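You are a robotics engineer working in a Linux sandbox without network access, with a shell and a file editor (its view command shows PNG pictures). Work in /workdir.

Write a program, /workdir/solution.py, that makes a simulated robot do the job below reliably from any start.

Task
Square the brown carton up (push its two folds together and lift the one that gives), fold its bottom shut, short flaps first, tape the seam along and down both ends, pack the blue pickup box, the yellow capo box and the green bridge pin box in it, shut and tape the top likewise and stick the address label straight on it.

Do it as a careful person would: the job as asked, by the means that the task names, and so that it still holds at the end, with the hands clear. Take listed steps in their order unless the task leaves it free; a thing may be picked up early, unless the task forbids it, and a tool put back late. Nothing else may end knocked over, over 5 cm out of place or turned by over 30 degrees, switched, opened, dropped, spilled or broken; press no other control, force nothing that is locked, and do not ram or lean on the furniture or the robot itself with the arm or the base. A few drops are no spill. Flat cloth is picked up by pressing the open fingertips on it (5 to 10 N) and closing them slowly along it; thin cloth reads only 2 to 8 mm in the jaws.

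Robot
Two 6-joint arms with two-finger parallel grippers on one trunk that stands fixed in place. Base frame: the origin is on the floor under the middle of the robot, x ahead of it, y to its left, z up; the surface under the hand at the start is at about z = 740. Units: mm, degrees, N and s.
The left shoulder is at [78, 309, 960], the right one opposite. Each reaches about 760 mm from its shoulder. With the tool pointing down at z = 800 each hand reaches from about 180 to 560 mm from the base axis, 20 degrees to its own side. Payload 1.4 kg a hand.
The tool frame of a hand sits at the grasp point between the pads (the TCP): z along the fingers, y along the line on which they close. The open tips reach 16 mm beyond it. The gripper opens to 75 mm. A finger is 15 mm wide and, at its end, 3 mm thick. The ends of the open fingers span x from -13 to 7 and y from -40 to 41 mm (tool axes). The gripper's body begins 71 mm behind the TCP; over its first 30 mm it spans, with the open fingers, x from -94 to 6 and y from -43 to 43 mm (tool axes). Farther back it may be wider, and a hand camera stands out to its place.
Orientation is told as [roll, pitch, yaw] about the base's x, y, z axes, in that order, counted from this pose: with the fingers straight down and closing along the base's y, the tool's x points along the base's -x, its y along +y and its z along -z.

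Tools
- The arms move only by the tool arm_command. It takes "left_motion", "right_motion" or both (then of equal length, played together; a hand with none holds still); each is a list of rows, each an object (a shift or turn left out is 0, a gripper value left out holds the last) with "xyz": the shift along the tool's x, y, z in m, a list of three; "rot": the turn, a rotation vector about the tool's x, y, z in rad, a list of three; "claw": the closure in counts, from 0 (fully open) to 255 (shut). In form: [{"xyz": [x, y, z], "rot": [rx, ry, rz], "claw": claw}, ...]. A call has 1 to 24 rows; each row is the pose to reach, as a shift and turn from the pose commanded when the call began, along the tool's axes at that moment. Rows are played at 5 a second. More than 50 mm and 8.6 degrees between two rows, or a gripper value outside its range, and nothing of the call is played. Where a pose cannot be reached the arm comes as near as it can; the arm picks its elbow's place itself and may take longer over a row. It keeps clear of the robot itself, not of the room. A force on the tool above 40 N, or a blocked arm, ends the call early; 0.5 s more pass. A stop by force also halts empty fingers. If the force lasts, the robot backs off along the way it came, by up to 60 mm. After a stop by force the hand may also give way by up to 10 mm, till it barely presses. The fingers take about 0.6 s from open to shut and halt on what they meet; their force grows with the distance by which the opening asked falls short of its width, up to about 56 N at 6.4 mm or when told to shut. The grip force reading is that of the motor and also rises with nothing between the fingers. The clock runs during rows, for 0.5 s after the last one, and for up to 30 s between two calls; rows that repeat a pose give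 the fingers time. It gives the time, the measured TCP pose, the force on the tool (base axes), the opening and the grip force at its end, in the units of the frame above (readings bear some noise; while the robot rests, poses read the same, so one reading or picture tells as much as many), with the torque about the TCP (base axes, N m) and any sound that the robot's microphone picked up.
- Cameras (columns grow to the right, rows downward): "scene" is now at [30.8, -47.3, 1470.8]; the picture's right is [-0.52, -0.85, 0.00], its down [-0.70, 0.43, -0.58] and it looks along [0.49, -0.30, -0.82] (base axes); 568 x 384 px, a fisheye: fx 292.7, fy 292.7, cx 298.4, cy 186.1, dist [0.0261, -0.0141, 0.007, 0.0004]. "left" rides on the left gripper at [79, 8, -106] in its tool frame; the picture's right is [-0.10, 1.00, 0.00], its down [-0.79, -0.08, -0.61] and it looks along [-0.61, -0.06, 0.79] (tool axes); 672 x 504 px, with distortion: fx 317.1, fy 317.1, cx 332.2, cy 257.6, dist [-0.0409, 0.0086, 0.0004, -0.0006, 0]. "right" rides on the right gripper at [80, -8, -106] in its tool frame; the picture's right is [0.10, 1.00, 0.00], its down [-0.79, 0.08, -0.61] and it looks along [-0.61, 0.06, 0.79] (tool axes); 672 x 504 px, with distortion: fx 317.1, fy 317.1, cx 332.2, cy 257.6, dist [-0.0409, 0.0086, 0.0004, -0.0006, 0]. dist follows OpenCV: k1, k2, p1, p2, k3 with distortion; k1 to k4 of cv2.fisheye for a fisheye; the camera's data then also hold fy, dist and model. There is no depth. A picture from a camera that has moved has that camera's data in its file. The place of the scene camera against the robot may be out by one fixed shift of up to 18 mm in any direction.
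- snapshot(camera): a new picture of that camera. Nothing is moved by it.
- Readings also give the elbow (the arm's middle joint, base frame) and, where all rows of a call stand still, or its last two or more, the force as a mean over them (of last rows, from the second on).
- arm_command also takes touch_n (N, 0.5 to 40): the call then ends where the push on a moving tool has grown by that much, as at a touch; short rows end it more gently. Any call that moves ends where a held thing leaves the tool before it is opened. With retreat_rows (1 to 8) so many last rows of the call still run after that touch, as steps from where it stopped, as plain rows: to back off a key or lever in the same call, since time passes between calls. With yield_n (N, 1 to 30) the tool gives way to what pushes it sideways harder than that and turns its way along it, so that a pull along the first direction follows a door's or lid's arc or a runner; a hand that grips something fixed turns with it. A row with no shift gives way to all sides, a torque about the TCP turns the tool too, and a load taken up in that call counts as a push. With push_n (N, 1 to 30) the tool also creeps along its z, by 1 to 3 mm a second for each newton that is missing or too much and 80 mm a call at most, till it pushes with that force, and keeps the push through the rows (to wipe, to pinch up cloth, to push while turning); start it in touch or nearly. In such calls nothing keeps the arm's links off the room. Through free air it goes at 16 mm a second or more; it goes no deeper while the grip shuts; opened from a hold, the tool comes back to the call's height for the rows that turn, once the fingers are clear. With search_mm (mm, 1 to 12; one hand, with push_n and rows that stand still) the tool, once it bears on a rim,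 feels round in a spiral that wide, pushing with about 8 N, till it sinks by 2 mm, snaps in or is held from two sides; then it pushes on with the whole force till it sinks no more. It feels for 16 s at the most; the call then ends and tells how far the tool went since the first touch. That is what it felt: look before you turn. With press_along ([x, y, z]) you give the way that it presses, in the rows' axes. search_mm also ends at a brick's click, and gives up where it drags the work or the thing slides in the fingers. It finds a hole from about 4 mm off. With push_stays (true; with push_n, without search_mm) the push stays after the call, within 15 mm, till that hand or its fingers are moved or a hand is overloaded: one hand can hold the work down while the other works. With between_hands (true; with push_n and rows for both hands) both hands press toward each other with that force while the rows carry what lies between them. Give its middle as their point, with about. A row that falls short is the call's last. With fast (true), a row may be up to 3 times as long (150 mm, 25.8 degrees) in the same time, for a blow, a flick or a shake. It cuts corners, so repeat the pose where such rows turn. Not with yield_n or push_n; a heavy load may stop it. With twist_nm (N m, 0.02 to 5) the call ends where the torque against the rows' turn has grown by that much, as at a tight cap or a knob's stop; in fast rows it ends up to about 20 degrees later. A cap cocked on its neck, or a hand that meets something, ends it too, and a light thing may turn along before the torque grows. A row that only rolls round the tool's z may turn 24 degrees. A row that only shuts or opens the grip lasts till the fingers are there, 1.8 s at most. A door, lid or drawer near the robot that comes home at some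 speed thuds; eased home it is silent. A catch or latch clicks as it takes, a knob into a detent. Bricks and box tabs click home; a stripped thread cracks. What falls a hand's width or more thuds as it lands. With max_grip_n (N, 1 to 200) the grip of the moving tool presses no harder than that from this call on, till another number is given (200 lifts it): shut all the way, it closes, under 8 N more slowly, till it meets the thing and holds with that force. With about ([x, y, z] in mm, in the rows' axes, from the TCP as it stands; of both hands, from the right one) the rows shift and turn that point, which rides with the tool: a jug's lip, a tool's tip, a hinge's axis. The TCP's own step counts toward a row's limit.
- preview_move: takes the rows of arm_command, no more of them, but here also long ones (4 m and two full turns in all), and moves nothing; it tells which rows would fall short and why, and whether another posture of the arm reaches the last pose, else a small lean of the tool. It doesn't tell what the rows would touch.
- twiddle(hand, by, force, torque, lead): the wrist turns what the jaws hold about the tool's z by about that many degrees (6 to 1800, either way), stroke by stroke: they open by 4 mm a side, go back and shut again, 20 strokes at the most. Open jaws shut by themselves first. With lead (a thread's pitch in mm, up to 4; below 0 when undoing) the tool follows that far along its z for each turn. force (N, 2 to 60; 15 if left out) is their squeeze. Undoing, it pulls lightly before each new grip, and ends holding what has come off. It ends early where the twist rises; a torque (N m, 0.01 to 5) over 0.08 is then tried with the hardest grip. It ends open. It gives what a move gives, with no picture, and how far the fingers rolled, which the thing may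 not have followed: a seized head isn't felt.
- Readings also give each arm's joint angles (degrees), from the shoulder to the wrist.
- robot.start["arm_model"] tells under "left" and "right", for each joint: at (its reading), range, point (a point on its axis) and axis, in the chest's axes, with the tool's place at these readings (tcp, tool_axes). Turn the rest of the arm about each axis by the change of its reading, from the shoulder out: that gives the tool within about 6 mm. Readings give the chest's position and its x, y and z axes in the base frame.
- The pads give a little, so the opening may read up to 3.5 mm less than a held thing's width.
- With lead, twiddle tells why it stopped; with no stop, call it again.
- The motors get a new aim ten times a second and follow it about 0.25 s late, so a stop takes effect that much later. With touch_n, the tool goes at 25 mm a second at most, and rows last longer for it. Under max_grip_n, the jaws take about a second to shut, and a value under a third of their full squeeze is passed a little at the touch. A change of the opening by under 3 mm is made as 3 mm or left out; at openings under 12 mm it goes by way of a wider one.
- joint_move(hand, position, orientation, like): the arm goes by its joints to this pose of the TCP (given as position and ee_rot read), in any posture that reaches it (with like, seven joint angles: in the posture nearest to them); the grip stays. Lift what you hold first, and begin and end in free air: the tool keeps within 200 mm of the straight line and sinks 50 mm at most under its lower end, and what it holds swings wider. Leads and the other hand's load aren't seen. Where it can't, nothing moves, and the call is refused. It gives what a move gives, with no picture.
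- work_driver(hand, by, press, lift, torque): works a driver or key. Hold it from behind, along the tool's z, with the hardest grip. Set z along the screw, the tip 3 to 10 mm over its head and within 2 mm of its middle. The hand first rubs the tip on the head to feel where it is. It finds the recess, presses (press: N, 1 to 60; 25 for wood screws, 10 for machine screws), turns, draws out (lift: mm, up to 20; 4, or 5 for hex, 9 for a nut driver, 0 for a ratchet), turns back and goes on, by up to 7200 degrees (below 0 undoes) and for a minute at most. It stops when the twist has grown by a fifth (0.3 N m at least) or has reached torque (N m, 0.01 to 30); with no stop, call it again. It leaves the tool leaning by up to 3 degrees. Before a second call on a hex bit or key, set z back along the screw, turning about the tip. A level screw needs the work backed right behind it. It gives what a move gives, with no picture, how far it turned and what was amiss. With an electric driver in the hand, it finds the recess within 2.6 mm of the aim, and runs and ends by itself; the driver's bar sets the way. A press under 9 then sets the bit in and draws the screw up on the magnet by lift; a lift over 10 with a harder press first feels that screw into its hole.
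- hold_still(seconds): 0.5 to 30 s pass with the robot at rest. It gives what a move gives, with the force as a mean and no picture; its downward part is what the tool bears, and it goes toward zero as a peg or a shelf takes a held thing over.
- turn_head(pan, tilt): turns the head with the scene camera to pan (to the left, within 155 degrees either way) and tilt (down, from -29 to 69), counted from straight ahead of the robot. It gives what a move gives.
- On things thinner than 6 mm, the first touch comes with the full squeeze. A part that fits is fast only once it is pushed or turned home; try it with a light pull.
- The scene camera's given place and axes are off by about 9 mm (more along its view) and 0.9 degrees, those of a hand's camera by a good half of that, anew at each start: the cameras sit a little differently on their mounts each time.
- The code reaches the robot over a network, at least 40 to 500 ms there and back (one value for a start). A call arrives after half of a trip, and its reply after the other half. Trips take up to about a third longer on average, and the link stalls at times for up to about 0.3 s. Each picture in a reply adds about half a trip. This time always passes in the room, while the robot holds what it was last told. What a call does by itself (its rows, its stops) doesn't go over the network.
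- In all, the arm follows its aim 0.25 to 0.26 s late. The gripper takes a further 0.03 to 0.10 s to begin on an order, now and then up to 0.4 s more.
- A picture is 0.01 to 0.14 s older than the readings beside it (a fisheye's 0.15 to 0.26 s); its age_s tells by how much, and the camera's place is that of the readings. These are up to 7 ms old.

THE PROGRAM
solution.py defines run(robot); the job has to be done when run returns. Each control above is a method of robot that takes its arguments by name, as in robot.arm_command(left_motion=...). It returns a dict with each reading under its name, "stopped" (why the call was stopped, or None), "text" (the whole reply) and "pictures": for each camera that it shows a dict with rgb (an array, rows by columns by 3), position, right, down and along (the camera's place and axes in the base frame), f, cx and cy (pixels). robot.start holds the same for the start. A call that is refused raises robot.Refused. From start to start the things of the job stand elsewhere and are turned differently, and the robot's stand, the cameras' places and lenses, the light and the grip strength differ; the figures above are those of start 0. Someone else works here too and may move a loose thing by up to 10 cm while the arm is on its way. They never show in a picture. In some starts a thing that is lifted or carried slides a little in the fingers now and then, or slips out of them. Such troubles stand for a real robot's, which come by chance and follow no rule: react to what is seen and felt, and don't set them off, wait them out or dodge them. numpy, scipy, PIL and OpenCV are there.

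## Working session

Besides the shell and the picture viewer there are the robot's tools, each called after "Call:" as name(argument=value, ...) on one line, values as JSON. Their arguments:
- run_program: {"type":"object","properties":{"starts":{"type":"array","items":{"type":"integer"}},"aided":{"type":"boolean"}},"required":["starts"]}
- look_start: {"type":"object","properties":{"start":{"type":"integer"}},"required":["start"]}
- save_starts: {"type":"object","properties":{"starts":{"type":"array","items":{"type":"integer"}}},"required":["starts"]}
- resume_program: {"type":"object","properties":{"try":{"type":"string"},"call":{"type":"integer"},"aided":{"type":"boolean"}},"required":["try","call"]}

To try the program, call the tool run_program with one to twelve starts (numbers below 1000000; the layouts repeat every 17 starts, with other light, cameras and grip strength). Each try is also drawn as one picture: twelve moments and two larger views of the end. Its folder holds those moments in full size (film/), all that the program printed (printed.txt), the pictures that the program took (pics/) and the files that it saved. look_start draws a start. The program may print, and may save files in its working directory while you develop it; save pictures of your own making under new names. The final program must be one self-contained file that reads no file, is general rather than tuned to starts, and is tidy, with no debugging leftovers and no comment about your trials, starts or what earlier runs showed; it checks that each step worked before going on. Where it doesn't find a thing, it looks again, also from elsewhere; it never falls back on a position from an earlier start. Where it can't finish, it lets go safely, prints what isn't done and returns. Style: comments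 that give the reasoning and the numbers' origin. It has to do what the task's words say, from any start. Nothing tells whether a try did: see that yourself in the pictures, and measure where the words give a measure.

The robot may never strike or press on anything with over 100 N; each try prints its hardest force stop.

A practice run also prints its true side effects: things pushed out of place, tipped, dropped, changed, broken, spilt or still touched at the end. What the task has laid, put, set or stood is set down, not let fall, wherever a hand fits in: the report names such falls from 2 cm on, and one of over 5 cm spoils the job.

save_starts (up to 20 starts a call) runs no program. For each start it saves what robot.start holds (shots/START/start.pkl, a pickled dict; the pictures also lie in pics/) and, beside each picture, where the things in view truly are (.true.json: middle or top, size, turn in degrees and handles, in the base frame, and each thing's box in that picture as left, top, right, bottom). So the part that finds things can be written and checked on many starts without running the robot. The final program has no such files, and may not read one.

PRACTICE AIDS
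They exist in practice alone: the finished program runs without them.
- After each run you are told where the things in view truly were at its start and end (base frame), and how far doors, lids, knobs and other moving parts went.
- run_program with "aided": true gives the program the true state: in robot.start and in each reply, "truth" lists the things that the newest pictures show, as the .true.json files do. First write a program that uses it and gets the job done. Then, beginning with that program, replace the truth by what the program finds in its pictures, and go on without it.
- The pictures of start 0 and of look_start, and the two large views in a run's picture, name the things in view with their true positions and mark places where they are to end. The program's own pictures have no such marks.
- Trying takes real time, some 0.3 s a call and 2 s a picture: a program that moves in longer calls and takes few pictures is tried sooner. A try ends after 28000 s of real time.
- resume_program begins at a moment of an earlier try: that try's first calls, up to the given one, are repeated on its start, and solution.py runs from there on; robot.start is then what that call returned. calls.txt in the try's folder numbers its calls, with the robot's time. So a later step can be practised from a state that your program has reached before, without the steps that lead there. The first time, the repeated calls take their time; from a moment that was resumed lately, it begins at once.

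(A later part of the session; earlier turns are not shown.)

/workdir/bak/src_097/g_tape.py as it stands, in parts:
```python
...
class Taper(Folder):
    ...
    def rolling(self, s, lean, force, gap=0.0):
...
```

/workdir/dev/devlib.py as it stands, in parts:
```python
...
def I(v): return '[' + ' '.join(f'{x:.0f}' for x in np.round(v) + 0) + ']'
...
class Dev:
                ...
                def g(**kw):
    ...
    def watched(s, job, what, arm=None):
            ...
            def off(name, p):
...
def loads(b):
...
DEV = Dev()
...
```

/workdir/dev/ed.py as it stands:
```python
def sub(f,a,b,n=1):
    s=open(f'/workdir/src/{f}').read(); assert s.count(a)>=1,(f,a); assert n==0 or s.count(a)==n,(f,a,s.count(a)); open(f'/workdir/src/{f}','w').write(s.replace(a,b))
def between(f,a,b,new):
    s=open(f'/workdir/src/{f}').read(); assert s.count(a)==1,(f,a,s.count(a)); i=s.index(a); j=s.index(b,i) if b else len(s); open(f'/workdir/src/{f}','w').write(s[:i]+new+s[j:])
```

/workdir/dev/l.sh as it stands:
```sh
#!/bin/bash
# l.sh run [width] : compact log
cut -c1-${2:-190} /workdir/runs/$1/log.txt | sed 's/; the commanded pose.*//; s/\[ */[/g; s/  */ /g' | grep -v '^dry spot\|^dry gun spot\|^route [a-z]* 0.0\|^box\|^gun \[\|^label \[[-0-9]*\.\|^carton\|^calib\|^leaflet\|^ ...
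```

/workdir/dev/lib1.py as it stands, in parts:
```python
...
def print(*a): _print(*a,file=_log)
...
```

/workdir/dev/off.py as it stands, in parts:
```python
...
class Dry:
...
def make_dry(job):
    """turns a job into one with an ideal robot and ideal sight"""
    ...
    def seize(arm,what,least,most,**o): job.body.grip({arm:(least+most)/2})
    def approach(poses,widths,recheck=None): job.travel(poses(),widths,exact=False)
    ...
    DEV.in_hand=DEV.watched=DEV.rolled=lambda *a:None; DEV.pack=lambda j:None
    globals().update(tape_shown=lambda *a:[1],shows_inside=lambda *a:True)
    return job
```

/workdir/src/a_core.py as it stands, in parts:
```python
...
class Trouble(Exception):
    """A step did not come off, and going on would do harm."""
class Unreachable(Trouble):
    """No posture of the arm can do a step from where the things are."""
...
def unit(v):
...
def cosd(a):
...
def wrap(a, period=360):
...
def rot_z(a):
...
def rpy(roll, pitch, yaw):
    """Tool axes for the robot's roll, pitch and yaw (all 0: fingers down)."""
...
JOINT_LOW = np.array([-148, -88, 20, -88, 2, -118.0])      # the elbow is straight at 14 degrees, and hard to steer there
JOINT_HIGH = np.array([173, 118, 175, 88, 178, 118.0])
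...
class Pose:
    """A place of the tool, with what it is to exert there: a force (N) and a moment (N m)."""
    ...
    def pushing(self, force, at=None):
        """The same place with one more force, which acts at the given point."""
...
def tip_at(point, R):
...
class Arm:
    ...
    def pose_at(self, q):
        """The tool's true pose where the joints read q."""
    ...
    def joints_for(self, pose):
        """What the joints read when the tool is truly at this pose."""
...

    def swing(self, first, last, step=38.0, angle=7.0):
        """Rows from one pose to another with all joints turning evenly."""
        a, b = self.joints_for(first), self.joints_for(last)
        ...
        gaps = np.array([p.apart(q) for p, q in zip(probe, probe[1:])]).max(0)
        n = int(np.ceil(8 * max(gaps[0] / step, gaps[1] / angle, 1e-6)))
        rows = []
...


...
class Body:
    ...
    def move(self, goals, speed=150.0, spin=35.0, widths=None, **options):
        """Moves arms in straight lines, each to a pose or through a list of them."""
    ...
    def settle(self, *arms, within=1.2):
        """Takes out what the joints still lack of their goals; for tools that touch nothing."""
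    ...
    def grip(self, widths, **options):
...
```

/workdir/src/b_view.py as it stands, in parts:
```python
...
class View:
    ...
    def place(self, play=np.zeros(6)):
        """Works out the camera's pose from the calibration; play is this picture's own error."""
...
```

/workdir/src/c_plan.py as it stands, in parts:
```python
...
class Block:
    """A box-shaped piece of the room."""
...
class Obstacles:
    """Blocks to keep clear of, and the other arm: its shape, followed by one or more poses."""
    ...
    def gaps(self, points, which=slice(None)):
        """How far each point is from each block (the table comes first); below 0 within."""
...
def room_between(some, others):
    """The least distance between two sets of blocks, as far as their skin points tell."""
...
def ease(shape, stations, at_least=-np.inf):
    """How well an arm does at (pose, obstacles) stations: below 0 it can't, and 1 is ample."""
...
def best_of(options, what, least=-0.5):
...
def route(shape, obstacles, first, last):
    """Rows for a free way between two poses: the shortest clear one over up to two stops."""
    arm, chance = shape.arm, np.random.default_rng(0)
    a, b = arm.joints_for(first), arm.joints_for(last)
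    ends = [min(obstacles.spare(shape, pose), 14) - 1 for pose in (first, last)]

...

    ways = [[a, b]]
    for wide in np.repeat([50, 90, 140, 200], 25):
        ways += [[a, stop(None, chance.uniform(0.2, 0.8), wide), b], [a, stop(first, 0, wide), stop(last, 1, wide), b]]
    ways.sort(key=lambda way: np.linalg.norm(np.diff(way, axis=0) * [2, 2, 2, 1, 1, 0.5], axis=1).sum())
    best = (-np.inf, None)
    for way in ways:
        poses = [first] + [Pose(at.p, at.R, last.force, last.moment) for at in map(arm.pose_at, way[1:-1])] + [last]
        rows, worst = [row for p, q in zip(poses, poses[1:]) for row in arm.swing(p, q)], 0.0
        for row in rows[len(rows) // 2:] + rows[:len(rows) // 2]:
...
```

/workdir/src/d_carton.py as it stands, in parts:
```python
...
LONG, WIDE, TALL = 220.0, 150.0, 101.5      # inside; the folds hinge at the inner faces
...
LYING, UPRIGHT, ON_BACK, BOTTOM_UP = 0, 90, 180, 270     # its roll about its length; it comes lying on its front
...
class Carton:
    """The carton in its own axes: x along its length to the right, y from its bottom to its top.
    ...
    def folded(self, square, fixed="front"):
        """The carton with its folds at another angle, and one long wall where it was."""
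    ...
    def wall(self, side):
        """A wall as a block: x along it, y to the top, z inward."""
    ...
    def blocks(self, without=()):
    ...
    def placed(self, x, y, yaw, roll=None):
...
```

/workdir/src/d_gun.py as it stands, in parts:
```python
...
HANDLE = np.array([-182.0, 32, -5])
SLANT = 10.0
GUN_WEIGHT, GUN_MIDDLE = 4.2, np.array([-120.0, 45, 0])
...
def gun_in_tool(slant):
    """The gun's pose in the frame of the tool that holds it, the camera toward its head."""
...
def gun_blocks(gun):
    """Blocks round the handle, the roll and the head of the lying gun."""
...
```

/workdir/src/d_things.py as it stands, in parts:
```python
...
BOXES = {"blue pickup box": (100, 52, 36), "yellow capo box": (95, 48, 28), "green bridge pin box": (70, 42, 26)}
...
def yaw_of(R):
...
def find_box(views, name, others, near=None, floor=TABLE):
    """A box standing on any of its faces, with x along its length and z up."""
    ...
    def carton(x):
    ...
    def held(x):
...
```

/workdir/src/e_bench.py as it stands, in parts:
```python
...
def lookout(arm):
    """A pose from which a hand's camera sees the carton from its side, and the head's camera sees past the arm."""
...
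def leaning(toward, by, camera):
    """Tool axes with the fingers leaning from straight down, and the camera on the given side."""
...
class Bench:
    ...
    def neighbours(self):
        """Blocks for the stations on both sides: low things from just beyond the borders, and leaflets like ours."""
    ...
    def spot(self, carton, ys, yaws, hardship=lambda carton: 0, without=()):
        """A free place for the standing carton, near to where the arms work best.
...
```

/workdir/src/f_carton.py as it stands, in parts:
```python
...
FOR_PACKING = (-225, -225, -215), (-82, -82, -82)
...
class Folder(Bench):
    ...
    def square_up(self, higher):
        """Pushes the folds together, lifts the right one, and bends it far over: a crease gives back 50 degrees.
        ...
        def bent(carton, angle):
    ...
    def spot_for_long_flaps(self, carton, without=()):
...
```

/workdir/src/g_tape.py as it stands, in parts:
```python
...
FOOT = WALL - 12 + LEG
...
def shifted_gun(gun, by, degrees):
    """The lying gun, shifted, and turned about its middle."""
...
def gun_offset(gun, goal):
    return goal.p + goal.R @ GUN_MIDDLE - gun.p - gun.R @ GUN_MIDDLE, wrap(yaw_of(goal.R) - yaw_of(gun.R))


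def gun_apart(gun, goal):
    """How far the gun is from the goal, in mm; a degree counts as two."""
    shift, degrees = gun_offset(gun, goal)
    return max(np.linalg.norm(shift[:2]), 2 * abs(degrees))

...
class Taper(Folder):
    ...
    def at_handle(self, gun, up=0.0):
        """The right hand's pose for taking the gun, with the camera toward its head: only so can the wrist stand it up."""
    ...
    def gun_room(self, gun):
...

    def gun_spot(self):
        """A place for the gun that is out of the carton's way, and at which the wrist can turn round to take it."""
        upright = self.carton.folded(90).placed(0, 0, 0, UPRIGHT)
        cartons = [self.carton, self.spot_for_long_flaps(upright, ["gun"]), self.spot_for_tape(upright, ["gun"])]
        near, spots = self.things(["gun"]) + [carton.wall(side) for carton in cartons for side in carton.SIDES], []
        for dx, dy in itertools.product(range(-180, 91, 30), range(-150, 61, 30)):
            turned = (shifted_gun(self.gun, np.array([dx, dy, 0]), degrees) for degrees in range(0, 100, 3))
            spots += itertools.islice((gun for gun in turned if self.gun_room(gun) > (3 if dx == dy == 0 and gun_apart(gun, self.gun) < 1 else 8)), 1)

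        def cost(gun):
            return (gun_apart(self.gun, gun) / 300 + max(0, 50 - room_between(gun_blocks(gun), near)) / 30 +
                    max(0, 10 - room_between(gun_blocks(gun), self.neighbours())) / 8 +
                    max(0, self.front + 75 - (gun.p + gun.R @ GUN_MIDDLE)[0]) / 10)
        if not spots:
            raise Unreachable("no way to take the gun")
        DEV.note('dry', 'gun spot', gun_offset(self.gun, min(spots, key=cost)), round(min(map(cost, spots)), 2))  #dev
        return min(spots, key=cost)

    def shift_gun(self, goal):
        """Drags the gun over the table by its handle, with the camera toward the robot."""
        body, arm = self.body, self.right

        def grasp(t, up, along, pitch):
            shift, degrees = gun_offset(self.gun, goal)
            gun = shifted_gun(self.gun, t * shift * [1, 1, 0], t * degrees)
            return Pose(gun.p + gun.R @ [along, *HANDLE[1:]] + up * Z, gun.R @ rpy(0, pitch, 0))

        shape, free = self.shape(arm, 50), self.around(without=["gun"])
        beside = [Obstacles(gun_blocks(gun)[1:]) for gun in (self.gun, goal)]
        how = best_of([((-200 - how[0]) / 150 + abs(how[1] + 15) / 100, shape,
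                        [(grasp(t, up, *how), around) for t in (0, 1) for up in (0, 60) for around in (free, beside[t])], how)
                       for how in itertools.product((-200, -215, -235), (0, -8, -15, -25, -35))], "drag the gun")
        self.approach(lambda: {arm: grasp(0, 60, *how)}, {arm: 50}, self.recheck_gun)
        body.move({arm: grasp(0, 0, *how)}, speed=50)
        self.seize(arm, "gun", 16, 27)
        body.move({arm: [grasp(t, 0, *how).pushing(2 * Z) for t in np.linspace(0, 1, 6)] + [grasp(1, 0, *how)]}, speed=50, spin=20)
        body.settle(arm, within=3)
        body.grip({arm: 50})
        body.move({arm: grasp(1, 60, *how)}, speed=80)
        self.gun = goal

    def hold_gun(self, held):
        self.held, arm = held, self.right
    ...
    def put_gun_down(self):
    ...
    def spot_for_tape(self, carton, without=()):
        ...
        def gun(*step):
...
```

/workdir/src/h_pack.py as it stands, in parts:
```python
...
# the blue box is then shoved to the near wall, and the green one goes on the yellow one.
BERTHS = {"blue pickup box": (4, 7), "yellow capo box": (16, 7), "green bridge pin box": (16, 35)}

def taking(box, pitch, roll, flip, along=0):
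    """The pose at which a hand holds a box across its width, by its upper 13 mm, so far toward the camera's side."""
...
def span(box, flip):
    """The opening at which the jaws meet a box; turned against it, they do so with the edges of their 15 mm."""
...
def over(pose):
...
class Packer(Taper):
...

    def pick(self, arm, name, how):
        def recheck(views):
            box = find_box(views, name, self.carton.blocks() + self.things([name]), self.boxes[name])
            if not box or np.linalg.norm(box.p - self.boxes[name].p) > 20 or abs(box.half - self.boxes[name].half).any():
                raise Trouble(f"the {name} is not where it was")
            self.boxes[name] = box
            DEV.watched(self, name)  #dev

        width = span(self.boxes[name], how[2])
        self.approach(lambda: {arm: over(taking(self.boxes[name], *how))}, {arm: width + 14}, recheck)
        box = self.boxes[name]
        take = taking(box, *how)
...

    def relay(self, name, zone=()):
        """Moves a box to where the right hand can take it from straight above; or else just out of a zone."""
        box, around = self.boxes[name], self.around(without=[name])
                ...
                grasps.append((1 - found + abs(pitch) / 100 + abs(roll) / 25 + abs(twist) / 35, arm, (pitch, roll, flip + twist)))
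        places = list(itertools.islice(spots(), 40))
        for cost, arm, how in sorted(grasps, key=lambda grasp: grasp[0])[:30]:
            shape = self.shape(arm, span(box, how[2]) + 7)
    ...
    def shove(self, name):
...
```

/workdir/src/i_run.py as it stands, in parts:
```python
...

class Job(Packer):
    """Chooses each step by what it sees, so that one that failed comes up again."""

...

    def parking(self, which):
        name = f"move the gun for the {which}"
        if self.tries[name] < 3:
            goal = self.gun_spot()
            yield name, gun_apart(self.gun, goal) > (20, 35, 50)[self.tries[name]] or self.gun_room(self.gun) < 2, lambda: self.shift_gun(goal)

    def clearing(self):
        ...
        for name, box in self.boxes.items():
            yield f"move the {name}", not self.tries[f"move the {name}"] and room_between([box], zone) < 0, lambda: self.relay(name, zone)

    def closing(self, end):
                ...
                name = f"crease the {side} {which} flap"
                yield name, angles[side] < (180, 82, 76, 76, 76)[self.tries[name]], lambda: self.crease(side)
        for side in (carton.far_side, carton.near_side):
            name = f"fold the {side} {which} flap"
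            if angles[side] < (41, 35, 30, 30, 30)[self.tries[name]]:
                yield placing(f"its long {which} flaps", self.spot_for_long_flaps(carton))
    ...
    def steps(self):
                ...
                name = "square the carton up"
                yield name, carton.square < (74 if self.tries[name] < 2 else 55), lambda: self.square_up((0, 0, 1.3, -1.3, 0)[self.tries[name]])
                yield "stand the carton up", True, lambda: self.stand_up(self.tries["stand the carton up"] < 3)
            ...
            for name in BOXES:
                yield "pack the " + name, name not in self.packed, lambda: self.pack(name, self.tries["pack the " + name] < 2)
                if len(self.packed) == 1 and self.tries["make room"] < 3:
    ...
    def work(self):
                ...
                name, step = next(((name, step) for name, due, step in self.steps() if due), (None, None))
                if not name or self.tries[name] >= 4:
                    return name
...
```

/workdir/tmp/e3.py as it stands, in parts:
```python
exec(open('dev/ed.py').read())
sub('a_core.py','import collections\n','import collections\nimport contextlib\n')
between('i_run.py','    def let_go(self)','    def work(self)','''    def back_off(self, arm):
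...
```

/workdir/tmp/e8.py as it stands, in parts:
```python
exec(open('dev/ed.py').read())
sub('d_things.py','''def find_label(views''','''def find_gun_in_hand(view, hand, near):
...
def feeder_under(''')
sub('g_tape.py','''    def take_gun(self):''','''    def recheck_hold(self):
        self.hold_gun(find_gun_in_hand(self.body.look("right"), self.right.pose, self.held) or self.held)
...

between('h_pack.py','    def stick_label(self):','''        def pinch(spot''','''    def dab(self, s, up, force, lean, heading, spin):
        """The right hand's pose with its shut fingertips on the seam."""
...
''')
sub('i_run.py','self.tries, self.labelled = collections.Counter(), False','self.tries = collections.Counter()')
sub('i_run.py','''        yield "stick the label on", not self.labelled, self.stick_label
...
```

```bash
cd /workdir && cat > tmp/e1.py <<'EOF'
exec(open('dev/ed.py').read())
# --- route: heavy loads go straight, low and gently
sub('c_plan.py', '''    """Rows for a free way between two poses: the shortest clear one over up to two stops."""''',
'''    """Rows for a free way between two poses: the shortest clear one over up to two stops.

    A heavy load goes gently, low and straight if it can; joints that turn evenly would swing it far out.
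    """''')
sub('c_plan.py', '''    ways = [[a, b]]
''', '''    def level(t, aside):
        """The posture on the way at which the load's middle is on the straight line, or bulges from it."""
        pose = arm.pose_at(a + t * (b - a))
        start, end, at = (place.p + place.R @ arm.weight_at for place in (first, last, pose))
        return arm.joints_for(pose.shifted(start + t * (end - start) + 4 * t * (1 - t) * aside - at))

    ways = [[a, b]]
''')
sub('c_plan.py', '''    best = (-np.inf, None)
    for way in ways:
        poses''', '''    if arm.weight:
        bulges = sorted(itertools.product((0, 40, -40), (0, -40), (-40, 0, 40, 80)), key=lambda by: np.hypot(*by[:2]) + by[2])
        straight = ([a, *(level(t, np.array(by)) for t in (0.2, 0.4, 0.6, 0.8)), b] for by in bulges)
        ways = [way for way in straight if (abs(way[1:-1] - (JOINT_LOW + JOINT_HIGH) / 2) < (JOINT_HIGH - JOINT_LOW) / 2 - 3).all()] + ways
    best, pace = (-np.inf, None), 0.7 if arm.weight else 1.0
    for way in ways:
        poses''')
sub('c_plan.py', 'for row in arm.swing(p, q)], 0.0', 'for row in arm.swing(p, q, pace)], 0.0')
sub('a_core.py', '''    def swing(self, first, last, step=38.0, angle=7.0):
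        """Rows from one pose to another with all joints turning evenly."""''', '''    def swing(self, first, last, pace=1.0):
        """Rows from one pose to another with all joints turning evenly; at full pace, they are 38 mm and 7 degrees long."""''')
sub('a_core.py', 'n = int(np.ceil(8 * max(gaps[0] / step, gaps[1] / angle, 1e-6)))', 'n = int(np.ceil(8 * max(gaps[0] / 38, gaps[1] / 7, 1e-6) / pace))')

# --- gun
between('g_tape.py', '    def gun_spot(self):', '    def hold_gun(self, held):', '''    def gun_spot(self):
        """A place for the gun that is out of the carton's way, and at which the wrist can turn round to take it."""
        upright = self.carton.folded(90).placed(0, 0, 0, UPRIGHT)
        cartons = [self.carton, self.spot_for_long_flaps(upright, ["gun"]), self.spot_for_tape(upright, ["gun"])]
        near, spots = self.things(["gun"]) + [carton.wall(side) for carton in cartons for side in carton.SIDES], []
        if self.carton.square < 20:     # the right hand needs room to lean beside the flat carton's fold
            near.append(Block(self.carton.at(LONG / 2 + WIDE + 30), self.carton.R, [60, TALL, 60]))
        for start, dx, dy in itertools.product({self.gun, self.gun_home}, range(-180, 91, 30), range(-150, 61, 30)):
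            turned = (shifted_gun(start, np.array([dx, dy, 0]), degrees) for degrees in range(0, 100, 3))
            spots += itertools.islice((gun for gun in turned if self.gun_room(gun) > (3 if gun_apart(gun, self.gun) < 1 else 8)), 1)

        def cost(gun):
            return (gun_apart(self.gun, gun) / 300 + max(0, 50 - room_between(gun_blocks(gun), near)) / 30 +
                    max(0, 10 - room_between(gun_blocks(gun), self.neighbours())) / 8 +
                    max(0, self.front + 75 - (gun.p + gun.R @ GUN_MIDDLE)[0]) / 10)
        if not spots:
            raise Unreachable("no way to take the gun")
        DEV.note('dry', 'gun spot', gun_offset(self.gun, min(spots, key=cost)), round(min(map(cost, spots)), 2))  #dev
        return min(spots, key=cost)

    def shift_gun(self, goal):
        """Moves the gun by its handle, as far toward the goal as the arm can follow. It is dragged where the way is free."""
        body, arm = self.body, self.right
        shape, things = self.shape(arm, 50), self.things(["gun"]) + self.carton.blocks()

        def way(end):
            shift, degrees = gun_offset(self.gun, end)
            return [shifted_gun(self.gun, t * shift * [1, 1, 0], t * degrees) for t in np.linspace(0, 1, 7)]

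        def grasp(gun, up, along, flip, pitch, roll):
            R = gun.R @ rot_z(flip) @ rpy(roll, pitch, 0)
            return Pose(gun.p + gun.R @ [along, *HANDLE[1:]] + up * unit(Z - R[:, 2]), R)

        def stations(gun):
            around = Obstacles(things + self.neighbours()[2:] + gun_blocks(gun)[1:])
            return lambda how: [(grasp(gun, up, *how), around) for up in (0, 60)]

        grasps, here, options = [], stations(self.gun), []
        for how in itertools.product((-185, -205, -230, -260), (0, 180), range(-60, 61, 12), (0, 12, -12, 24, -24, 36, -36)):
            found = ease(shape, here(how), -0.5)
            if found > -0.5:
                grasps.append((max(0, 0.5 - found) + (-185 - how[0]) / 250 + abs(how[2]) / 200 + abs(how[3]) / 20, how))
        shift, degrees = gun_offset(self.gun, goal)
        for shifted, turned in itertools.product((1, 0.75, 0.5, 0.25), (1, 0.7, 0.35, 0)):
            end = shifted_gun(self.gun, shifted * shift, turned * degrees)
            rooms, there = [room_between(gun_blocks(gun), things) for gun in way(end)], stations(end)
            carried = min(rooms) < min(rooms[0] - 3, 0)
            for cost, how in sorted(grasps)[:40] if rooms[-1] > min(rooms[0] - 3, 0) else ():
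                if not carried or how[0] == -185 and how[3] == 0:
                    options.append((cost + gun_apart(end, goal) / 60 + carried, shape, there(how), (end, carried, *how)))
        end, carried, *how = best_of(options, "move the gun")
        self.approach(lambda: {arm: grasp(self.gun, 60, *how)}, {arm: 50}, self.recheck_gun)
        take = grasp(self.gun, 0, *how)
        body.move({arm: take}, speed=50)
        self.seize(arm, "gun", 16, 38 if how[3] else 27, max_grip_n=14 if how[3] else 200)      # rolled jaws would tip it up
        if carried:
            self.hold_gun(Pose((self.gun.p - take.p) @ take.R, take.R.T @ self.gun.R))
            body.move({arm: [take, take.shifted(70 * Z)]}, speed=60)
            self.gun = end
            return self.put_gun_down()
        body.move({arm: [grasp(gun, 0, *how).pushing(2 * Z) for gun in way(end)] + [grasp(end, 0, *how)]}, speed=50, spin=20)
        body.settle(arm, within=3)
        body.grip({arm: 50}, max_grip_n=200)
        body.move({arm: grasp(end, 60, *how)}, speed=80)
        self.gun = end

''')
sub('g_tape.py', "        self.seize(arm, \"gun\", 16, 27)\n        self.hold_gun(gun_in_tool(SLANT))", "        self.seize(arm, \"gun\", 16, 27, max_grip_n=200)\n        self.hold_gun(gun_in_tool(SLANT))")

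# --- boxes that are too far
sub('h_pack.py', '''    def pick(self, arm, name, how):
        def recheck(views):
            box = find_box(views, name, self.carton.blocks() + self.things([name]), self.boxes[name])
            if not box or np.linalg.norm(box.p - self.boxes[name].p) > 20 or abs(box.half - self.boxes[name].half).any():
                raise Trouble(f"the {name} is not where it was")
            self.boxes[name] = box
            DEV.watched(self, name)  #dev

        width = span(self.boxes[name], how[2])
        self.approach(lambda: {arm: over(taking(self.boxes[name], *how))}, {arm: width + 14}, recheck)
''', '''    def recheck_box(self, name, views):
        box = find_box(views, name, self.carton.blocks() + self.things([name]), self.boxes[name])
        if not box or np.linalg.norm(box.p - self.boxes[name].p) > 20 or abs(box.half - self.boxes[name].half).any():
            raise Trouble(f"the {name} is not where it was")
        self.boxes[name] = box
        DEV.watched(self, name)  #dev

    def pick(self, arm, name, how):
        width = span(self.boxes[name], how[2])
        self.approach(lambda: {arm: over(taking(self.boxes[name], *how))}, {arm: width + 14}, functools.partial(self.recheck_box, name))
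''')
sub('h_pack.py', '''    def relay(self, name, zone=()):
''', '''    def draw_nearer(self, name):
        """Reaches over a box, hooks the fingertips behind it, and draws it toward the robot."""
        box, others, options = self.boxes[name], self.things([name]) + self.carton.blocks(), []

        def drawn(face, by):
            box = self.boxes[name]
            return Block(box.p - by * box.R @ rot_z(face) @ X, box.R, 2 * box.half)

        def hook(face, by, aside, lean, spin):
            """The pose at which the fingers, 15 mm down behind a face, bear on its upper edge."""
            box = drawn(face, by)
            out = box.R @ rot_z(face) @ X
            R = leaning(rot_z(aside) @ out, lean, -out) @ rot_z(spin)
            edge = box.p + abs(out @ box.R) @ box.half * out + box.half[2] * Z
            return tip_at(edge + 15 / cosd(lean) * R[:, 2] + 8 / cosd(lean) * out, R)

        free, beside = self.around(without=[name]), self.around()
        for face, by in itertools.product((0, 90, 180, 270), (100, 70, 40)):
            nearer = box.p[0] - drawn(face, by).p[0]
            if nearer > 0.55 * by and min(room_between([drawn(face, t * by)], others) for t in (0.5, 1)) > 6:
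                for arm, *how in itertools.product(self.body.arms, (0, 20, -20), (20, 27, 34, 41, 48), (0, 90, -90)):
                    width = 0 if how[2] else box.half[face % 180 == 0 and 1]      # two fingertips side by side keep it straight
                    options.append(((100 - nearer) / 80 + abs(how[0]) / 60 + how[1] / 100 + abs(how[2]) / 300, self.shape(arm, width),
                                    [(hook(face, -12, *how).shifted(up * Z), beside) for up in (0, 40)] + [(hook(face, by, *how), free)],
                                    (arm, width, face, by, *how)))
        arm, width, face, by, *how = best_of(options, "reach behind the " + name, -0.2)
        self.approach(lambda: {arm: hook(face, -12, *how).shifted(40 * Z)}, {arm: width}, functools.partial(self.recheck_box, name))
        self.body.move({arm: hook(face, -12, *how)}, speed=40)
        self.body.settle(arm, within=3)
        self.body.move({arm: [hook(face, by, *how), hook(face, by - 10, *how).shifted(40 * Z)]}, speed=40)
        self.boxes[name] = drawn(face, by)

    def relay(self, name, zone=()):
''')
sub('h_pack.py', '''        places = list(itertools.islice(spots(), 40))
''', '''        if min((grasp[0] for grasp in grasps), default=np.inf) > 1.3:      # none is both square to the box and well in reach
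            with contextlib.suppress(Unreachable):
                return self.draw_nearer(name)
        places = list(itertools.islice(spots(), 40))
''')
sub('h_pack.py', "        if min((grasp[0]", "        DEV.note('grasps', [(round(g[0], 2), g[1].name, g[2]) for g in sorted(grasps, key=lambda g: g[0])[:2]])  #dev\n        if min((grasp[0]")

# --- tries
sub('i_run.py', '''    def parking(self, which):
        name = f"move the gun for the {which}"
        if self.tries[name] < 3:
            goal = self.gun_spot()
            yield name, gun_apart(self.gun, goal) > (20, 35, 50)[self.tries[name]] or self.gun_room(self.gun) < 2, lambda: self.shift_gun(goal)
''', '''    def by_try(self, name, *values):
        """The value for this try of a step; the last one holds for all later tries."""
        return values[min(self.tries[name], len(values) - 1)]

    def parking(self, which):
        name, goal = f"move the gun for the {which}", self.gun_spot()
        due = gun_apart(self.gun, goal) > self.by_try(name, 20, 35, 50, 70, 100, np.inf) or self.gun_room(self.gun) < 2
        yield name, due, lambda: self.shift_gun(goal)
''')
sub('i_run.py', "(180, 82, 76, 76, 76)[self.tries[name]]", "self.by_try(name, 180, 82, 76)")
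sub('i_run.py', "(41, 35, 30, 30, 30)[self.tries[name]]", "self.by_try(name, 41, 35, 30)")
sub('i_run.py', "carton.square < (74 if self.tries[name] < 2 else 55), lambda: self.square_up((0, 0, 1.3, -1.3, 0)[self.tries[name]])",
    "carton.square < self.by_try(name, 74, 74, 55), lambda: self.square_up(self.by_try(name, 0, 0, 1.3, -1.3, 0, 2.5, -2.5))")
sub('i_run.py', 'self.tries["pack the " + name] < 2)', 'self.tries["pack the " + name] < 4)')
sub('i_run.py', "self.tries[name] >= 4:", "self.tries[name] >= MOST_TRIES:")
sub('i_run.py', "\nclass Job(Packer):", "\nMOST_TRIES = 7      # of one step\n\n\nclass Job(Packer):")
sub('i_run.py', 'not self.tries[f"move the {name}"] and', 'self.tries[f"move the {name}"] < 2 and')
sub('../dev/off.py', 'tape_shown=lambda *a:[1]', 'tape_shown=lambda *a:[1,1,1]')
EOF
python3 tmp/e1.py && cat > tmp/g1.py <<'EOF'
# dry run from a saved step of a real run: g1.py run call [steps]
from off import *
run,call=sys.argv[1],int(sys.argv[2]); most=int(sys.argv[3]) if len(sys.argv)>3 else 3
name,st=pickle.load(open(f'/workdir/runs/{run}/states.pkl','rb'))[call]
job=make_dry(loads(st)['job']); n=[0]; t0=time.time()
def step(j,name):
    n[0]+=1; print('==',name,j.tries[name],round(time.time()-t0),'gun',I(j.gun.p+j.gun.R@GUN_MIDDLE),round(yaw_of(j.gun.R)),{k[0]:I(b.p) for k,b in j.boxes.items()})
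    if n[0]>most: raise SystemExit
DEV.step=step
note=DEV.note; DEV.note=lambda *a: None if str(a[0]).strip() in ('dry spot',) or (a[0]=='route' and a[2]==0 and not job.right.weight) or str(a[0]).startswith('  ') else note(*a)
print(job.work())
EOF
export OMP_NUM_THREADS=1 OPENBLAS_NUM_THREADS=1; (dev/py tmp/g1.py 099_start18 946 2; dev/py tmp/g1.py 099_start23 321 3) 2>&1 | cut -c1-200 > tmp/o1.txt & dev/py tmp/g1.py 099_start27 563 3 2>&1 | cut -c1-200 > tmp/o2.txt; wait; cat tmp/o1.txt tmp/o2.txt
```

```text
== put the gun back 1 0 gun [381 -630 770] 15 {}
choose move the gun 1.0 [np.False_, -185, 0, -24, 0] 
None
dry gun spot (array([-107.4,   -7.5,    6. ]), np.float64(-65.91056437196126)) 0.44
== move the gun for the bottom 2 1 gun [607 -503 770] 95 {'b': '[377 182 759]', 'y': '[547 184 754]', 'g': '[412 74 754]'}
choose move the gun 0.69 [np.False_, -205, 180, -12, 36] 
dry gun spot (array([ 0., -0.,  0.]), np.float64(0.0)) 0.0
== tape the bottom 2 2 gun [500 -510 776] 29 {'b': '[377 182 759]', 'y': '[547 184 754]', 'g': '[412 74 754]'}
choose brace 1.0 (85, 66, 62, -40, -45)
route right 0.0 40 [13 13] 
choose hold the flaps shut 1.0 42 
route left 0.0 11 [13 13] 
route left 0.0 19 [13 13] 
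route left 0.0 16 [13. 11.] 
route left 0.0 15 [13 13] 
route right 0.0 49 [13 13] 
tape [1, 1, 1] [False, False, False] Counter()
== turn the carton from 270 degrees 1 4 gun [500 -510 776] 29 {'b': '[377 182 759]', 'y': '[547 184 754]', 'g': '[412 74 754]'}
choose turn the carton 0.84 [50, -15, 0] 
choose turn the carton 1.0 [40, -40, 0] 
== turn the carton from 180 degrees 1 4 gun [500 -510 776] 29 {'b': '[377 182 759]', 'y': '[547 184 754]', 'g': '[412 74 754]'}
== pack the green bridge pin box 1 0 gun [553 -573 768] 32 {'g': '[637 46 752]'}
choose pack the green bridge pin box NONE
grasps [(np.float64(2.32), 'left', (30, 16, 154)), (np.float64(2.77), 'left', (-50, -16, -26))]
Traceback (most recent call last):
  File "<string>", line 2567, in pack
  File "<string>", line 804, in best_of
off.Unreachable: no way to pack the green bridge pin box

During handling of the above exception, another exception occurred:

Traceback (most recent call last):
  File "/workdir/tmp/g1.py", line 11, in <module>
    print(job.work())
          ~~~~~~~~^^
  File "<string>", line 2804, in work
  File "<string>", line 2746, in <lambda>
  File "<string>", line 2569, in pack
  File "<string>", line 2494, in relay
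  File "<string>", line 2461, in draw_nearer
  File "<string>", line 1452, in shape
  File "<string>", line 709, in __init__
  File "<string>", line 694, in hand_shape
  File "<string>", line 381, in finger_points
ValueError: setting an array element with a sequence. The requested array has an inhomogeneous shape after 2 dimensions. The detected shape was (8, 3) + inhomogeneous part.
```

```bash
cd /workdir && cat > tmp/e2.py <<'EOF'
exec(open('dev/ed.py').read())
sub('h_pack.py', "box.half[face % 180 == 0 and 1] ", "box.half[0 if face % 180 else 1] ")
sub('g_tape.py', "    return goal.p + goal.R @ GUN_MIDDLE - gun.p - gun.R @ GUN_MIDDLE, wrap(", "    return (goal.p - gun.p + (goal.R - gun.R) @ GUN_MIDDLE) * [1, 1, 0], wrap(")
sub('g_tape.py', "np.linalg.norm(shift[:2]), 2 * abs(degrees))", "np.linalg.norm(shift), 2 * abs(degrees))")
sub('g_tape.py', "t * shift * [1, 1, 0], t * degrees) for t in np.linspace(0, 1, 7)", "t * shift, t * degrees) for t in np.linspace(0, 1, 7)")
EOF
python3 tmp/e2.py; export OMP_NUM_THREADS=1 OPENBLAS_NUM_THREADS=1; dev/py tmp/g1.py 099_start27 563 4 2>&1 | cut -c1-200
cat > tmp/g2.py <<'EOF'
# gun carry paths on layouts
from off import *
DEV.note=lambda *a:None
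for n in map(int,sys.argv[1:]):
    job=make_dry(loads(open(f'/workdir/tmp/job{n}.pkl','rb').read())['job']); job.gun=job.gun_spot(); flat=job.carton
    for roll,end in ((BOTTOM_UP,-1),(UPRIGHT,1)):
        c=flat.folded(90).placed(400,-200,-80,roll).bent({(s,end):(50 if s in('front','back') else 90) for s in Carton.SIDES})
        if end>0: c=c.bent({(s,-1):90 for s in Carton.SIDES}).placed(400,-200,-80)
        job.held=None; job.carton=job.spot_for_tape(c); R=job.right; job.hold_gun(gun_in_tool(SLANT))
        a,b=job.at_handle(job.gun,80),rolling(job.carton,job.held,-FOOT,-5,0,50)
        for p,q in ((a,b),):
            rows=route(job.shape(R,22),job.around(other=(job.shape(job.left),lookout(job.left))),p,q)
            print(n,end,len(rows),*[f"{I(r.p+r.R@R.weight_at)}{np.degrees(np.arccos((r.R@job.held.R)[2,2])):.0f}" for r in [p]+rows[len(rows)//5::len(rows)//5][:4]+[q]])
        R.load,R.weight=None,0
EOF
dev/py tmp/g2.py 0 1 6 7 8 9 10 13
```

```text
== pack the green bridge pin box 1 0 gun [553 -573 768] 32 {'g': '[637 46 752]'}
choose pack the green bridge pin box NONE
grasps [(np.float64(2.32), 'left', (30, 16, 154)), (np.float64(2.77), 'left', (-50, -16, -26))]
choose reach behind the green bridge pin box -2.56 [0, 270, 100, 0, 48, 90] station 1/3 room 11 q[27 78 39 20 95 -80] gap -19 to 6 [692 33 806] by [7 0 -10 0]
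choose move the green bridge pin box 1.0 [] 
dry left (30, 16, 154) [386.4 -14.5 765.7]
above [-0.  0.  0.]
down [-0.  0. -0.]
== pack the green bridge pin box 2 1 gun [553 -573 768] 32 {'g': '[393 -10 752]'}
choose pack the green bridge pin box 1.0 [11, 1, 16] 
above [-0. -0. -0.]
down [ 0. -0.  0.]
dry gun spot (array([ 0.3, 27. ,  0. ]), np.float64(2.039782706165937)) 0.09
== move the gun for the top 1 3 gun [553 -573 768] 32 {}
choose move the gun 0.97 [np.False_, -185, 180, 12, 0] 
dry gun spot (array([0., 0., 0.]), np.float64(0.0)) 0.0
== fold the right top flap 1 5 gun [554 -546 768] 34 {}
choose fold a short flap 1.0 [] 
choose fold a short flap 1.0 [] 
dry gun spot (array([0., 0., 0.]), np.float64(0.0)) 0.0
== fold the left top flap 1 6 gun [554 -546 768] 34 {}
0 -1 40 [447 -578 849]0 [467 -569 853]23 [484 -549 868]43 [501 -518 896]62 [519 -473 937]79 [534 -423 984]90
0 1 40 [447 -578 849]0 [467 -569 837]23 [484 -549 837]43 [501 -518 850]62 [520 -473 876]79 [534 -423 911]90
1 -1 43 [371 -616 849]0 [409 -599 853]22 [440 -572 868]42 [469 -538 891]60 [498 -493 926]75 [534 -423 984]90
1 1 43 [371 -616 849]0 [409 -572 891]22 [440 -533 914]42 [469 -500 925]60 [498 -466 923]75 [534 -423 911]90
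6 -1 42 [380 -544 851]0 [415 -543 855]22 [445 -530 869]43 [476 -506 896]62 [504 -473 931]77 [534 -423 984]90
6 1 42 [380 -544 851]0 [415 -543 838]22 [445 -530 838]43 [476 -505 851]62 [504 -473 873]77 [534 -423 911]90
7 -1 42 [452 -618 850]0 [488 -561 854]22 [519 -512 869]42 [550 -463 896]61 [578 -419 931]77 [609 -369 984]90
7 1 42 [452 -618 850]0 [488 -561 837]22 [519 -512 838]42 [550 -463 850]61 [578 -419 873]77 [609 -369 911]90
8 -1 45 [200 -614 852]0 [265 -608 855]22 [323 -589 869]43 [381 -558 896]62 [439 -515 936]79 [491 -464 984]90
8 1 45 [200 -614 852]0 [265 -608 838]22 [323 -589 838]43 [381 -558 851]62 [439 -515 876]79 [491 -464 911]90
9 -1 39 [441 -574 850]0 [441 -586 854]22 [441 -587 865]40 [441 -575 889]58 [441 -555 921]73 [442 -511 984]90
9 1 39 [441 -574 850]0 [441 -552 891]22 [441 -537 912]40 [441 -519 923]57 [440 -503 923]73 [442 -481 911]90
10 -1 40 [553 -577 850]0 [563 -531 854]22 [571 -490 869]43 [579 -450 896]62 [588 -410 937]79 [596 -374 984]90
10 1 40 [553 -577 850]0 [563 -531 837]22 [571 -490 838]43 [579 -450 851]62 [589 -410 876]79 [596 -374 911]90
13 -1 39 [559 -503 847]0 [554 -511 852]22 [549 -509 863]40 [544 -494 888]57 [540 -472 921]73 [534 -423 984]90
13 1 39 [559 -503 847]0 [554 -484 890]22 [549 -471 911]40 [544 -456 922]57 [540 -443 923]73 [534 -423 911]90
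```

```bash
cd /workdir && cat > tmp/e3.py <<'EOF'
exec(open('dev/ed.py').read())
between('h_pack.py', '    def draw_nearer(self, name):', '    def relay(self, name, zone=()):', '''    def draw_nearer(self, name):
        """Reaches over a box, hooks the fingertips behind it, and draws it toward the robot."""
        body, box, others, options = self.body, self.boxes[name], self.things([name]) + self.carton.blocks(), []

        def drawn(face, by):
            box = self.boxes[name]
            return Block(box.p - by * box.R @ rot_z(face) @ X, box.R, 2 * box.half)

        def hook(by, depth, face, aside, lean, spin):
            """The pose at which the fingers bear on the upper edge of a face, and reach so far past it."""
            box = drawn(face, by)
            out = box.R @ rot_z(face) @ X
            R = leaning(rot_z(aside) @ out, lean, -out) @ rot_z(spin)
            edge = box.p + abs(out @ box.R) @ box.half * out + box.half[2] * Z
            return tip_at(edge + depth * R[:, 2] + 8 / cosd(lean) * out, R)

        free, beside = self.around(without=[name]), self.around()
        for face, by in itertools.product((0, 90, 180, 270), (100, 70, 40)):
            nearer = box.p[0] - drawn(face, by).p[0]
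            if nearer > 0.55 * by and min(room_between([drawn(face, t * by)], others) for t in (0.5, 1)) > 6:
                for arm, *how in itertools.product(body.arms, [face], (0, 20, -20), (20, 27, 34, 41, 48), (0, 90, -90)):
                    width = 0 if how[3] else box.half[0 if face % 180 else 1]       # two fingertips side by side keep it straight
                    options.append(((100 - nearer) / 80 + abs(how[1]) / 60 + how[2] / 100 + abs(how[3]) / 300, self.shape(arm, width),
                                    [(hook(-11, depth, *how), beside) for depth in (20, -25)] + [(hook(by, 20, *how), free)],
                                    (arm, width, by, *how)))
        arm, width, by, *how = best_of(options, "reach behind the " + name, -0.2)
        self.approach(lambda: {arm: hook(-11, -25, *how)}, {arm: width}, functools.partial(self.recheck_box, name))
        body.move({arm: hook(-11, 20, *how)}, speed=40)
        body.settle(arm, within=3)
        body.move({arm: [hook(by, 20, *how), hook(by - 11, 10, *how), hook(by - 11, -25, *how)]}, speed=40)
        self.boxes[name] = drawn(how[0], by)

''')
EOF
python3 tmp/e3.py; export OMP_NUM_THREADS=1 OPENBLAS_NUM_THREADS=1; dev/py tmp/g1.py 099_start27 563 3 2>&1 | cut -c1-200
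cat > tmp/g3.py <<'EOF'
# relay choice for each box on each layout (carton upright at the packing spot)
from off import *
for n in map(int,sys.argv[1:]):
    job=make_dry(loads(open(f'/workdir/tmp/job{n}.pkl','rb').read())['job']); out=[]
    DEV.note=lambda *a: out.append(' '.join(map(str,a))) if str(a[0]).startswith(('grasps','choose')) else None
    job.gun=job.gun_spot(); job.taped={-1}
    job.carton=job.spot(job.carton.folded(90).bent({(s,-1):90 for s in Carton.SIDES}).placed(0,0,0,UPRIGHT),*FOR_PACKING)
    for name in BOXES:
        for k in range(1,6):
            try: job.pack(name,k<4)
            except Trouble as t: out.append('TROUBLE '+str(t))
            if name in job.packed: break
        if name.startswith('blue'): job.shove(name)
    print(n,' | '.join(o.replace('np.float64','').replace('choose ','').replace(' pickup box','').replace(' capo box','').replace(' bridge pin box','')[:60] for o in out if ('NONE' not in o and not o.startswith('grasps')) or o.startswith('grasps') and float(o.split('(')[2].split(')')[0] if '(' in o else 9)>0.9),flush=True)
EOF
dev/py tmp/g3.py 0 1 2 3 4 5 6 7 8 > tmp/o1.txt 2>&1 & dev/py tmp/g3.py 9 10 11 12 13 14 15 16 > tmp/o2.txt 2>&1; wait; cat tmp/o1.txt tmp/o2.txt | sed 's/pack the [a-z]* [01]\.[0-9]* \[[-0-9, ]*\]/P/g; s/ \[\] //g' | cut -c1-330
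```

```text
== pack the green bridge pin box 1 0 gun [553 -573 768] 32 {'g': '[637 46 752]'}
choose pack the green bridge pin box NONE
grasps [(np.float64(2.32), 'left', (30, 16, 154)), (np.float64(2.77), 'left', (-50, -16, -26))]
choose reach behind the green bridge pin box -2.03 [0, 100, 270, 0, 48, 90] station 0/3 room 13 q[27 82 40 15 95 -80] gap -16 to 6 [692 33 806] by [7 26 -45 0]
choose move the green bridge pin box 1.0 [] 
dry left (30, 16, 154) [386.4 -14.5 765.7]
above [-0.  0.  0.]
down [-0.  0. -0.]
== pack the green bridge pin box 2 1 gun [553 -573 768] 32 {'g': '[393 -10 752]'}
choose pack the green bridge pin box 1.0 [11, 1, 16] 
above [-0. -0. -0.]
down [ 0. -0.  0.]
dry gun spot (array([ 0.3, 27. ,  0. ]), np.float64(2.039782706165937)) 0.09
== move the gun for the top 1 3 gun [553 -573 768] 32 {}
choose move the gun 0.97 [np.False_, -185, 180, 12, 0] 
dry gun spot (array([0., 0., 0.]), np.float64(0.0)) 0.0
== fold the right top flap 1 4 gun [554 -546 768] 34 {}
Traceback (most recent call last):
  File "/workdir/tmp/g3.py", line 14, in <module>
    print(n,' | '.join(o.replace('np.float64','').replace('choose ','').replace(' pickup box','').replace(' capo box','').replace(' bridge pin box','')[:60] for o in out if ('NONE' not in o and not o.startswith('grasps')) or o.startswith('grasps') and float(o.split('(')[2].split(')')[0] if '(' in o else 9)>0.9),flush=True)
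            ~~~~~~~~~~^^^^^^^^^^^^^^^^^^^^^^^^^^^^^^^^^^^^^^^^^^^^^^^^^^^^^^^^^^^^^^^^^^^^^^^^^^^^^^^^^^^^^^^^^^^^^^^^^^^^^^^^^^^^^^^^^^^^^^^^^^^^^^^^^^^^^^^^^^^^^^^^^^^^^^^^^^^^^^^^^^^^^^^^^^^^^^^^^^^^^^^^^^^^^^^^^^^^^^^^^^^^^^^^^^^^^^^^^^^^^^^^^^^^^^^^^^^^^^^^^^^^^^^^^^^^^^^^^^^^^^^^^^^^^^^^^^^^^^^^^^^^^^^^^^
  File "/workdir/tmp/g3.py", line 14, in <genexpr>
    print(n,' | '.join(o.replace('np.float64','').replace('choose ','').replace(' pickup box','').replace(' capo box','').replace(' bridge pin box','')[:60] for o in out if ('NONE' not in o and not o.startswith('grasps')) or o.startswith('grasps') and float(o.split('(')[2].split(')')[0] if '(' in o else 9)>0.9),flush=True)
                                                                                                                                                                                                                                                            ~~~~~^^^^^^^^^^^^^^^^^^^^^^^^^^^^^^^^^^^^^^^^^^^^^^^^^^
ValueError: could not convert string to float: '-30, 0, 180'
Traceback (most recent call last):
  File "/workdir/tmp/g3.py", line 14, in <module>
    print(n,' | '.join(o.replace('np.float64','').replace('choose ','').replace(' pickup box','').replace(' capo box','').replace(' bridge pin box','')[:60] for o in out if ('NONE' not in o and not o.startswith('grasps')) or o.startswith('grasps') and float(o.split('(')[2].split(')')[0] if '(' in o else 9)>0.9),flush=True)
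            ~~~~~~~~~~^^^^^^^^^^^^^^^^^^^^^^^^^^^^^^^^^^^^^^^^^^^^^^^^^^^^^^^^^^^^^^^^^^^^^^^^^^^^^^^^^^^^^^^^^^^^^^^^^^^^^^^^^^^^^^^^^^^^^^^^^^^^^^^^^^^^^^^^^^^^^^^^^^^^^^^^^^^^^^^^^^^^^^^^^^^^^^^^^^^^^^^^^^^^^^^^^^^^^^^^^^^^^^^^^^^^^^^^^^^^^^^^^^^^^^^^^^^^^^^^^^^^^^^^^^^^^^^^^^^^^^^^^^^^^^^^^^^^^^^^^^^^^^^^^^
  File "/workdir/tmp/g3.py", line 14, in <genexpr>
    print(n,' | '.join(o.replace('np.float64','').replace('choose ','').replace(' pickup box','').replace(' capo box','').replace(' bridge pin box','')[:60] for o in out if ('NONE' not in o and not o.startswith('grasps')) or o.startswith('grasps') and float(o.split('(')[2].split(')')[0] if '(' in o else 9)>0.9),flush=True)
                                                                                                                                                                                                                                                            ~~~~~^^^^^^^^^^^^^^^^^^^^^^^^^^^^^^^^^^^^^^^^^^^^^^^^^^
ValueError: could not convert string to float: '20, -16, 180'
```

```bash
cd /workdir && export OMP_NUM_THREADS=1 OPENBLAS_NUM_THREADS=1; cat > tmp/g4.py <<'EOF'
from off import *
name,st=pickle.load(open(f'/workdir/runs/099_start27/states.pkl','rb'))[563]
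job=loads(st)['job']; b=job.boxes['green bridge pin box']
print(b.p,yaw_of(b.R),b.half,'label',job.label.p,yaw_of(job.label.R),job.label.at(y=-57),'feeder',job.feeder.p, job.left.shift, job.left.offset)
EOF
dev/py tmp/g4.py; dev/l.sh 099_start27 150 | sed -n '/^== 563/,$p' | head -24; ls runs/099_start27/v05[6-9]* | paste -s
```

```text
[637.1  45.8 751.9] 70.38920439335209 [35. 21. 13.] label [725.4  29.9 815.9] -95.05341218197101 [668.7  34.9 815.9] feeder [752.3  27.5 778.4] [-20.2  -3.    2.8] [ 0.2  0.2 -0.  -4.7  1.3 -4.3]
== 563 pack the green bridge pin box #1 (1115 s)
choose pack the green bridge pin box NONE
dry left (30, 16, 154) [386.4 -14.5 765.7]
 566 green bridge pin box err [1 -3 0]
seize green bridge pin box 0.7 0.9
574 TROUBLE the left hand has no proper hold of the green bridge pin box
 589 watch [483 -210 793] y-78 r90 sq90 FB90 RB90 BB90 LB90 | err [1 1 0] [0 0 0] sq0 
== 589 pack the green bridge pin box #2 (1146 s)
choose pack the green bridge pin box NONE
choose move the green bridge pin box NONE
589 TROUBLE no way to move the green bridge pin box
 602 watch [482 -211 793] y-78 r90 sq90 FB90 RB90 BB90 LB90 | err [1 0 0] [0 0 0] sq-0 
== 602 pack the green bridge pin box #3 (1165 s)
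choose pack the green bridge pin box NONE
choose move the green bridge pin box NONE
602 TROUBLE no way to move the green bridge pin box
 615 watch [483 -211 792] y-78 r90 sq90 FB90 RB90 BB90 LB90 | err [1 0 0] [0 0 0] sq-0 
== 615 pack the green bridge pin box #4 (1185 s)
choose pack the green bridge pin box NONE
choose move the green bridge pin box NONE
615 TROUBLE no way to move the green bridge pin box
 628 watch [482 -210 793] y-78 r90 sq90 FB90 RB90 BB90 LB90 | err [1 1 0] [0 0 0] sq-0 
END pack the green bridge pin box 628 1204 clock 1139.1
label [-184 22 -287] yaw -16.734949158083793 0 [76.0, 114.0, 0.0]
runs/099_start27/v0561s.jpg	runs/099_start27/v0562l.jpg	runs/099_start27/v0563r.jpg	runs/099_start27/v0565s.jpg	runs/099_start27/v0566l.jpg	runs/099_start27/v0581s.jpg	runs/099_start27/v0582l.jpg	runs/099_start27/v0583r.jpg	runs/099_start27/v0585l.jpg	runs/099_start27/v0588r.jpg	runs/099_start27/v0594s.jpg	runs/099_start27/v0595l.jpg	runs/099_start27/v0596r.jpg	runs/099_start27/v0598l.jpg
```

```bash
cd /workdir && python3 dev/mont.py tmp/m.png 2 0.85 runs/099_start27/v0566l.jpg runs/099_start27/v0585l.jpg
```

```text
(no output)
```

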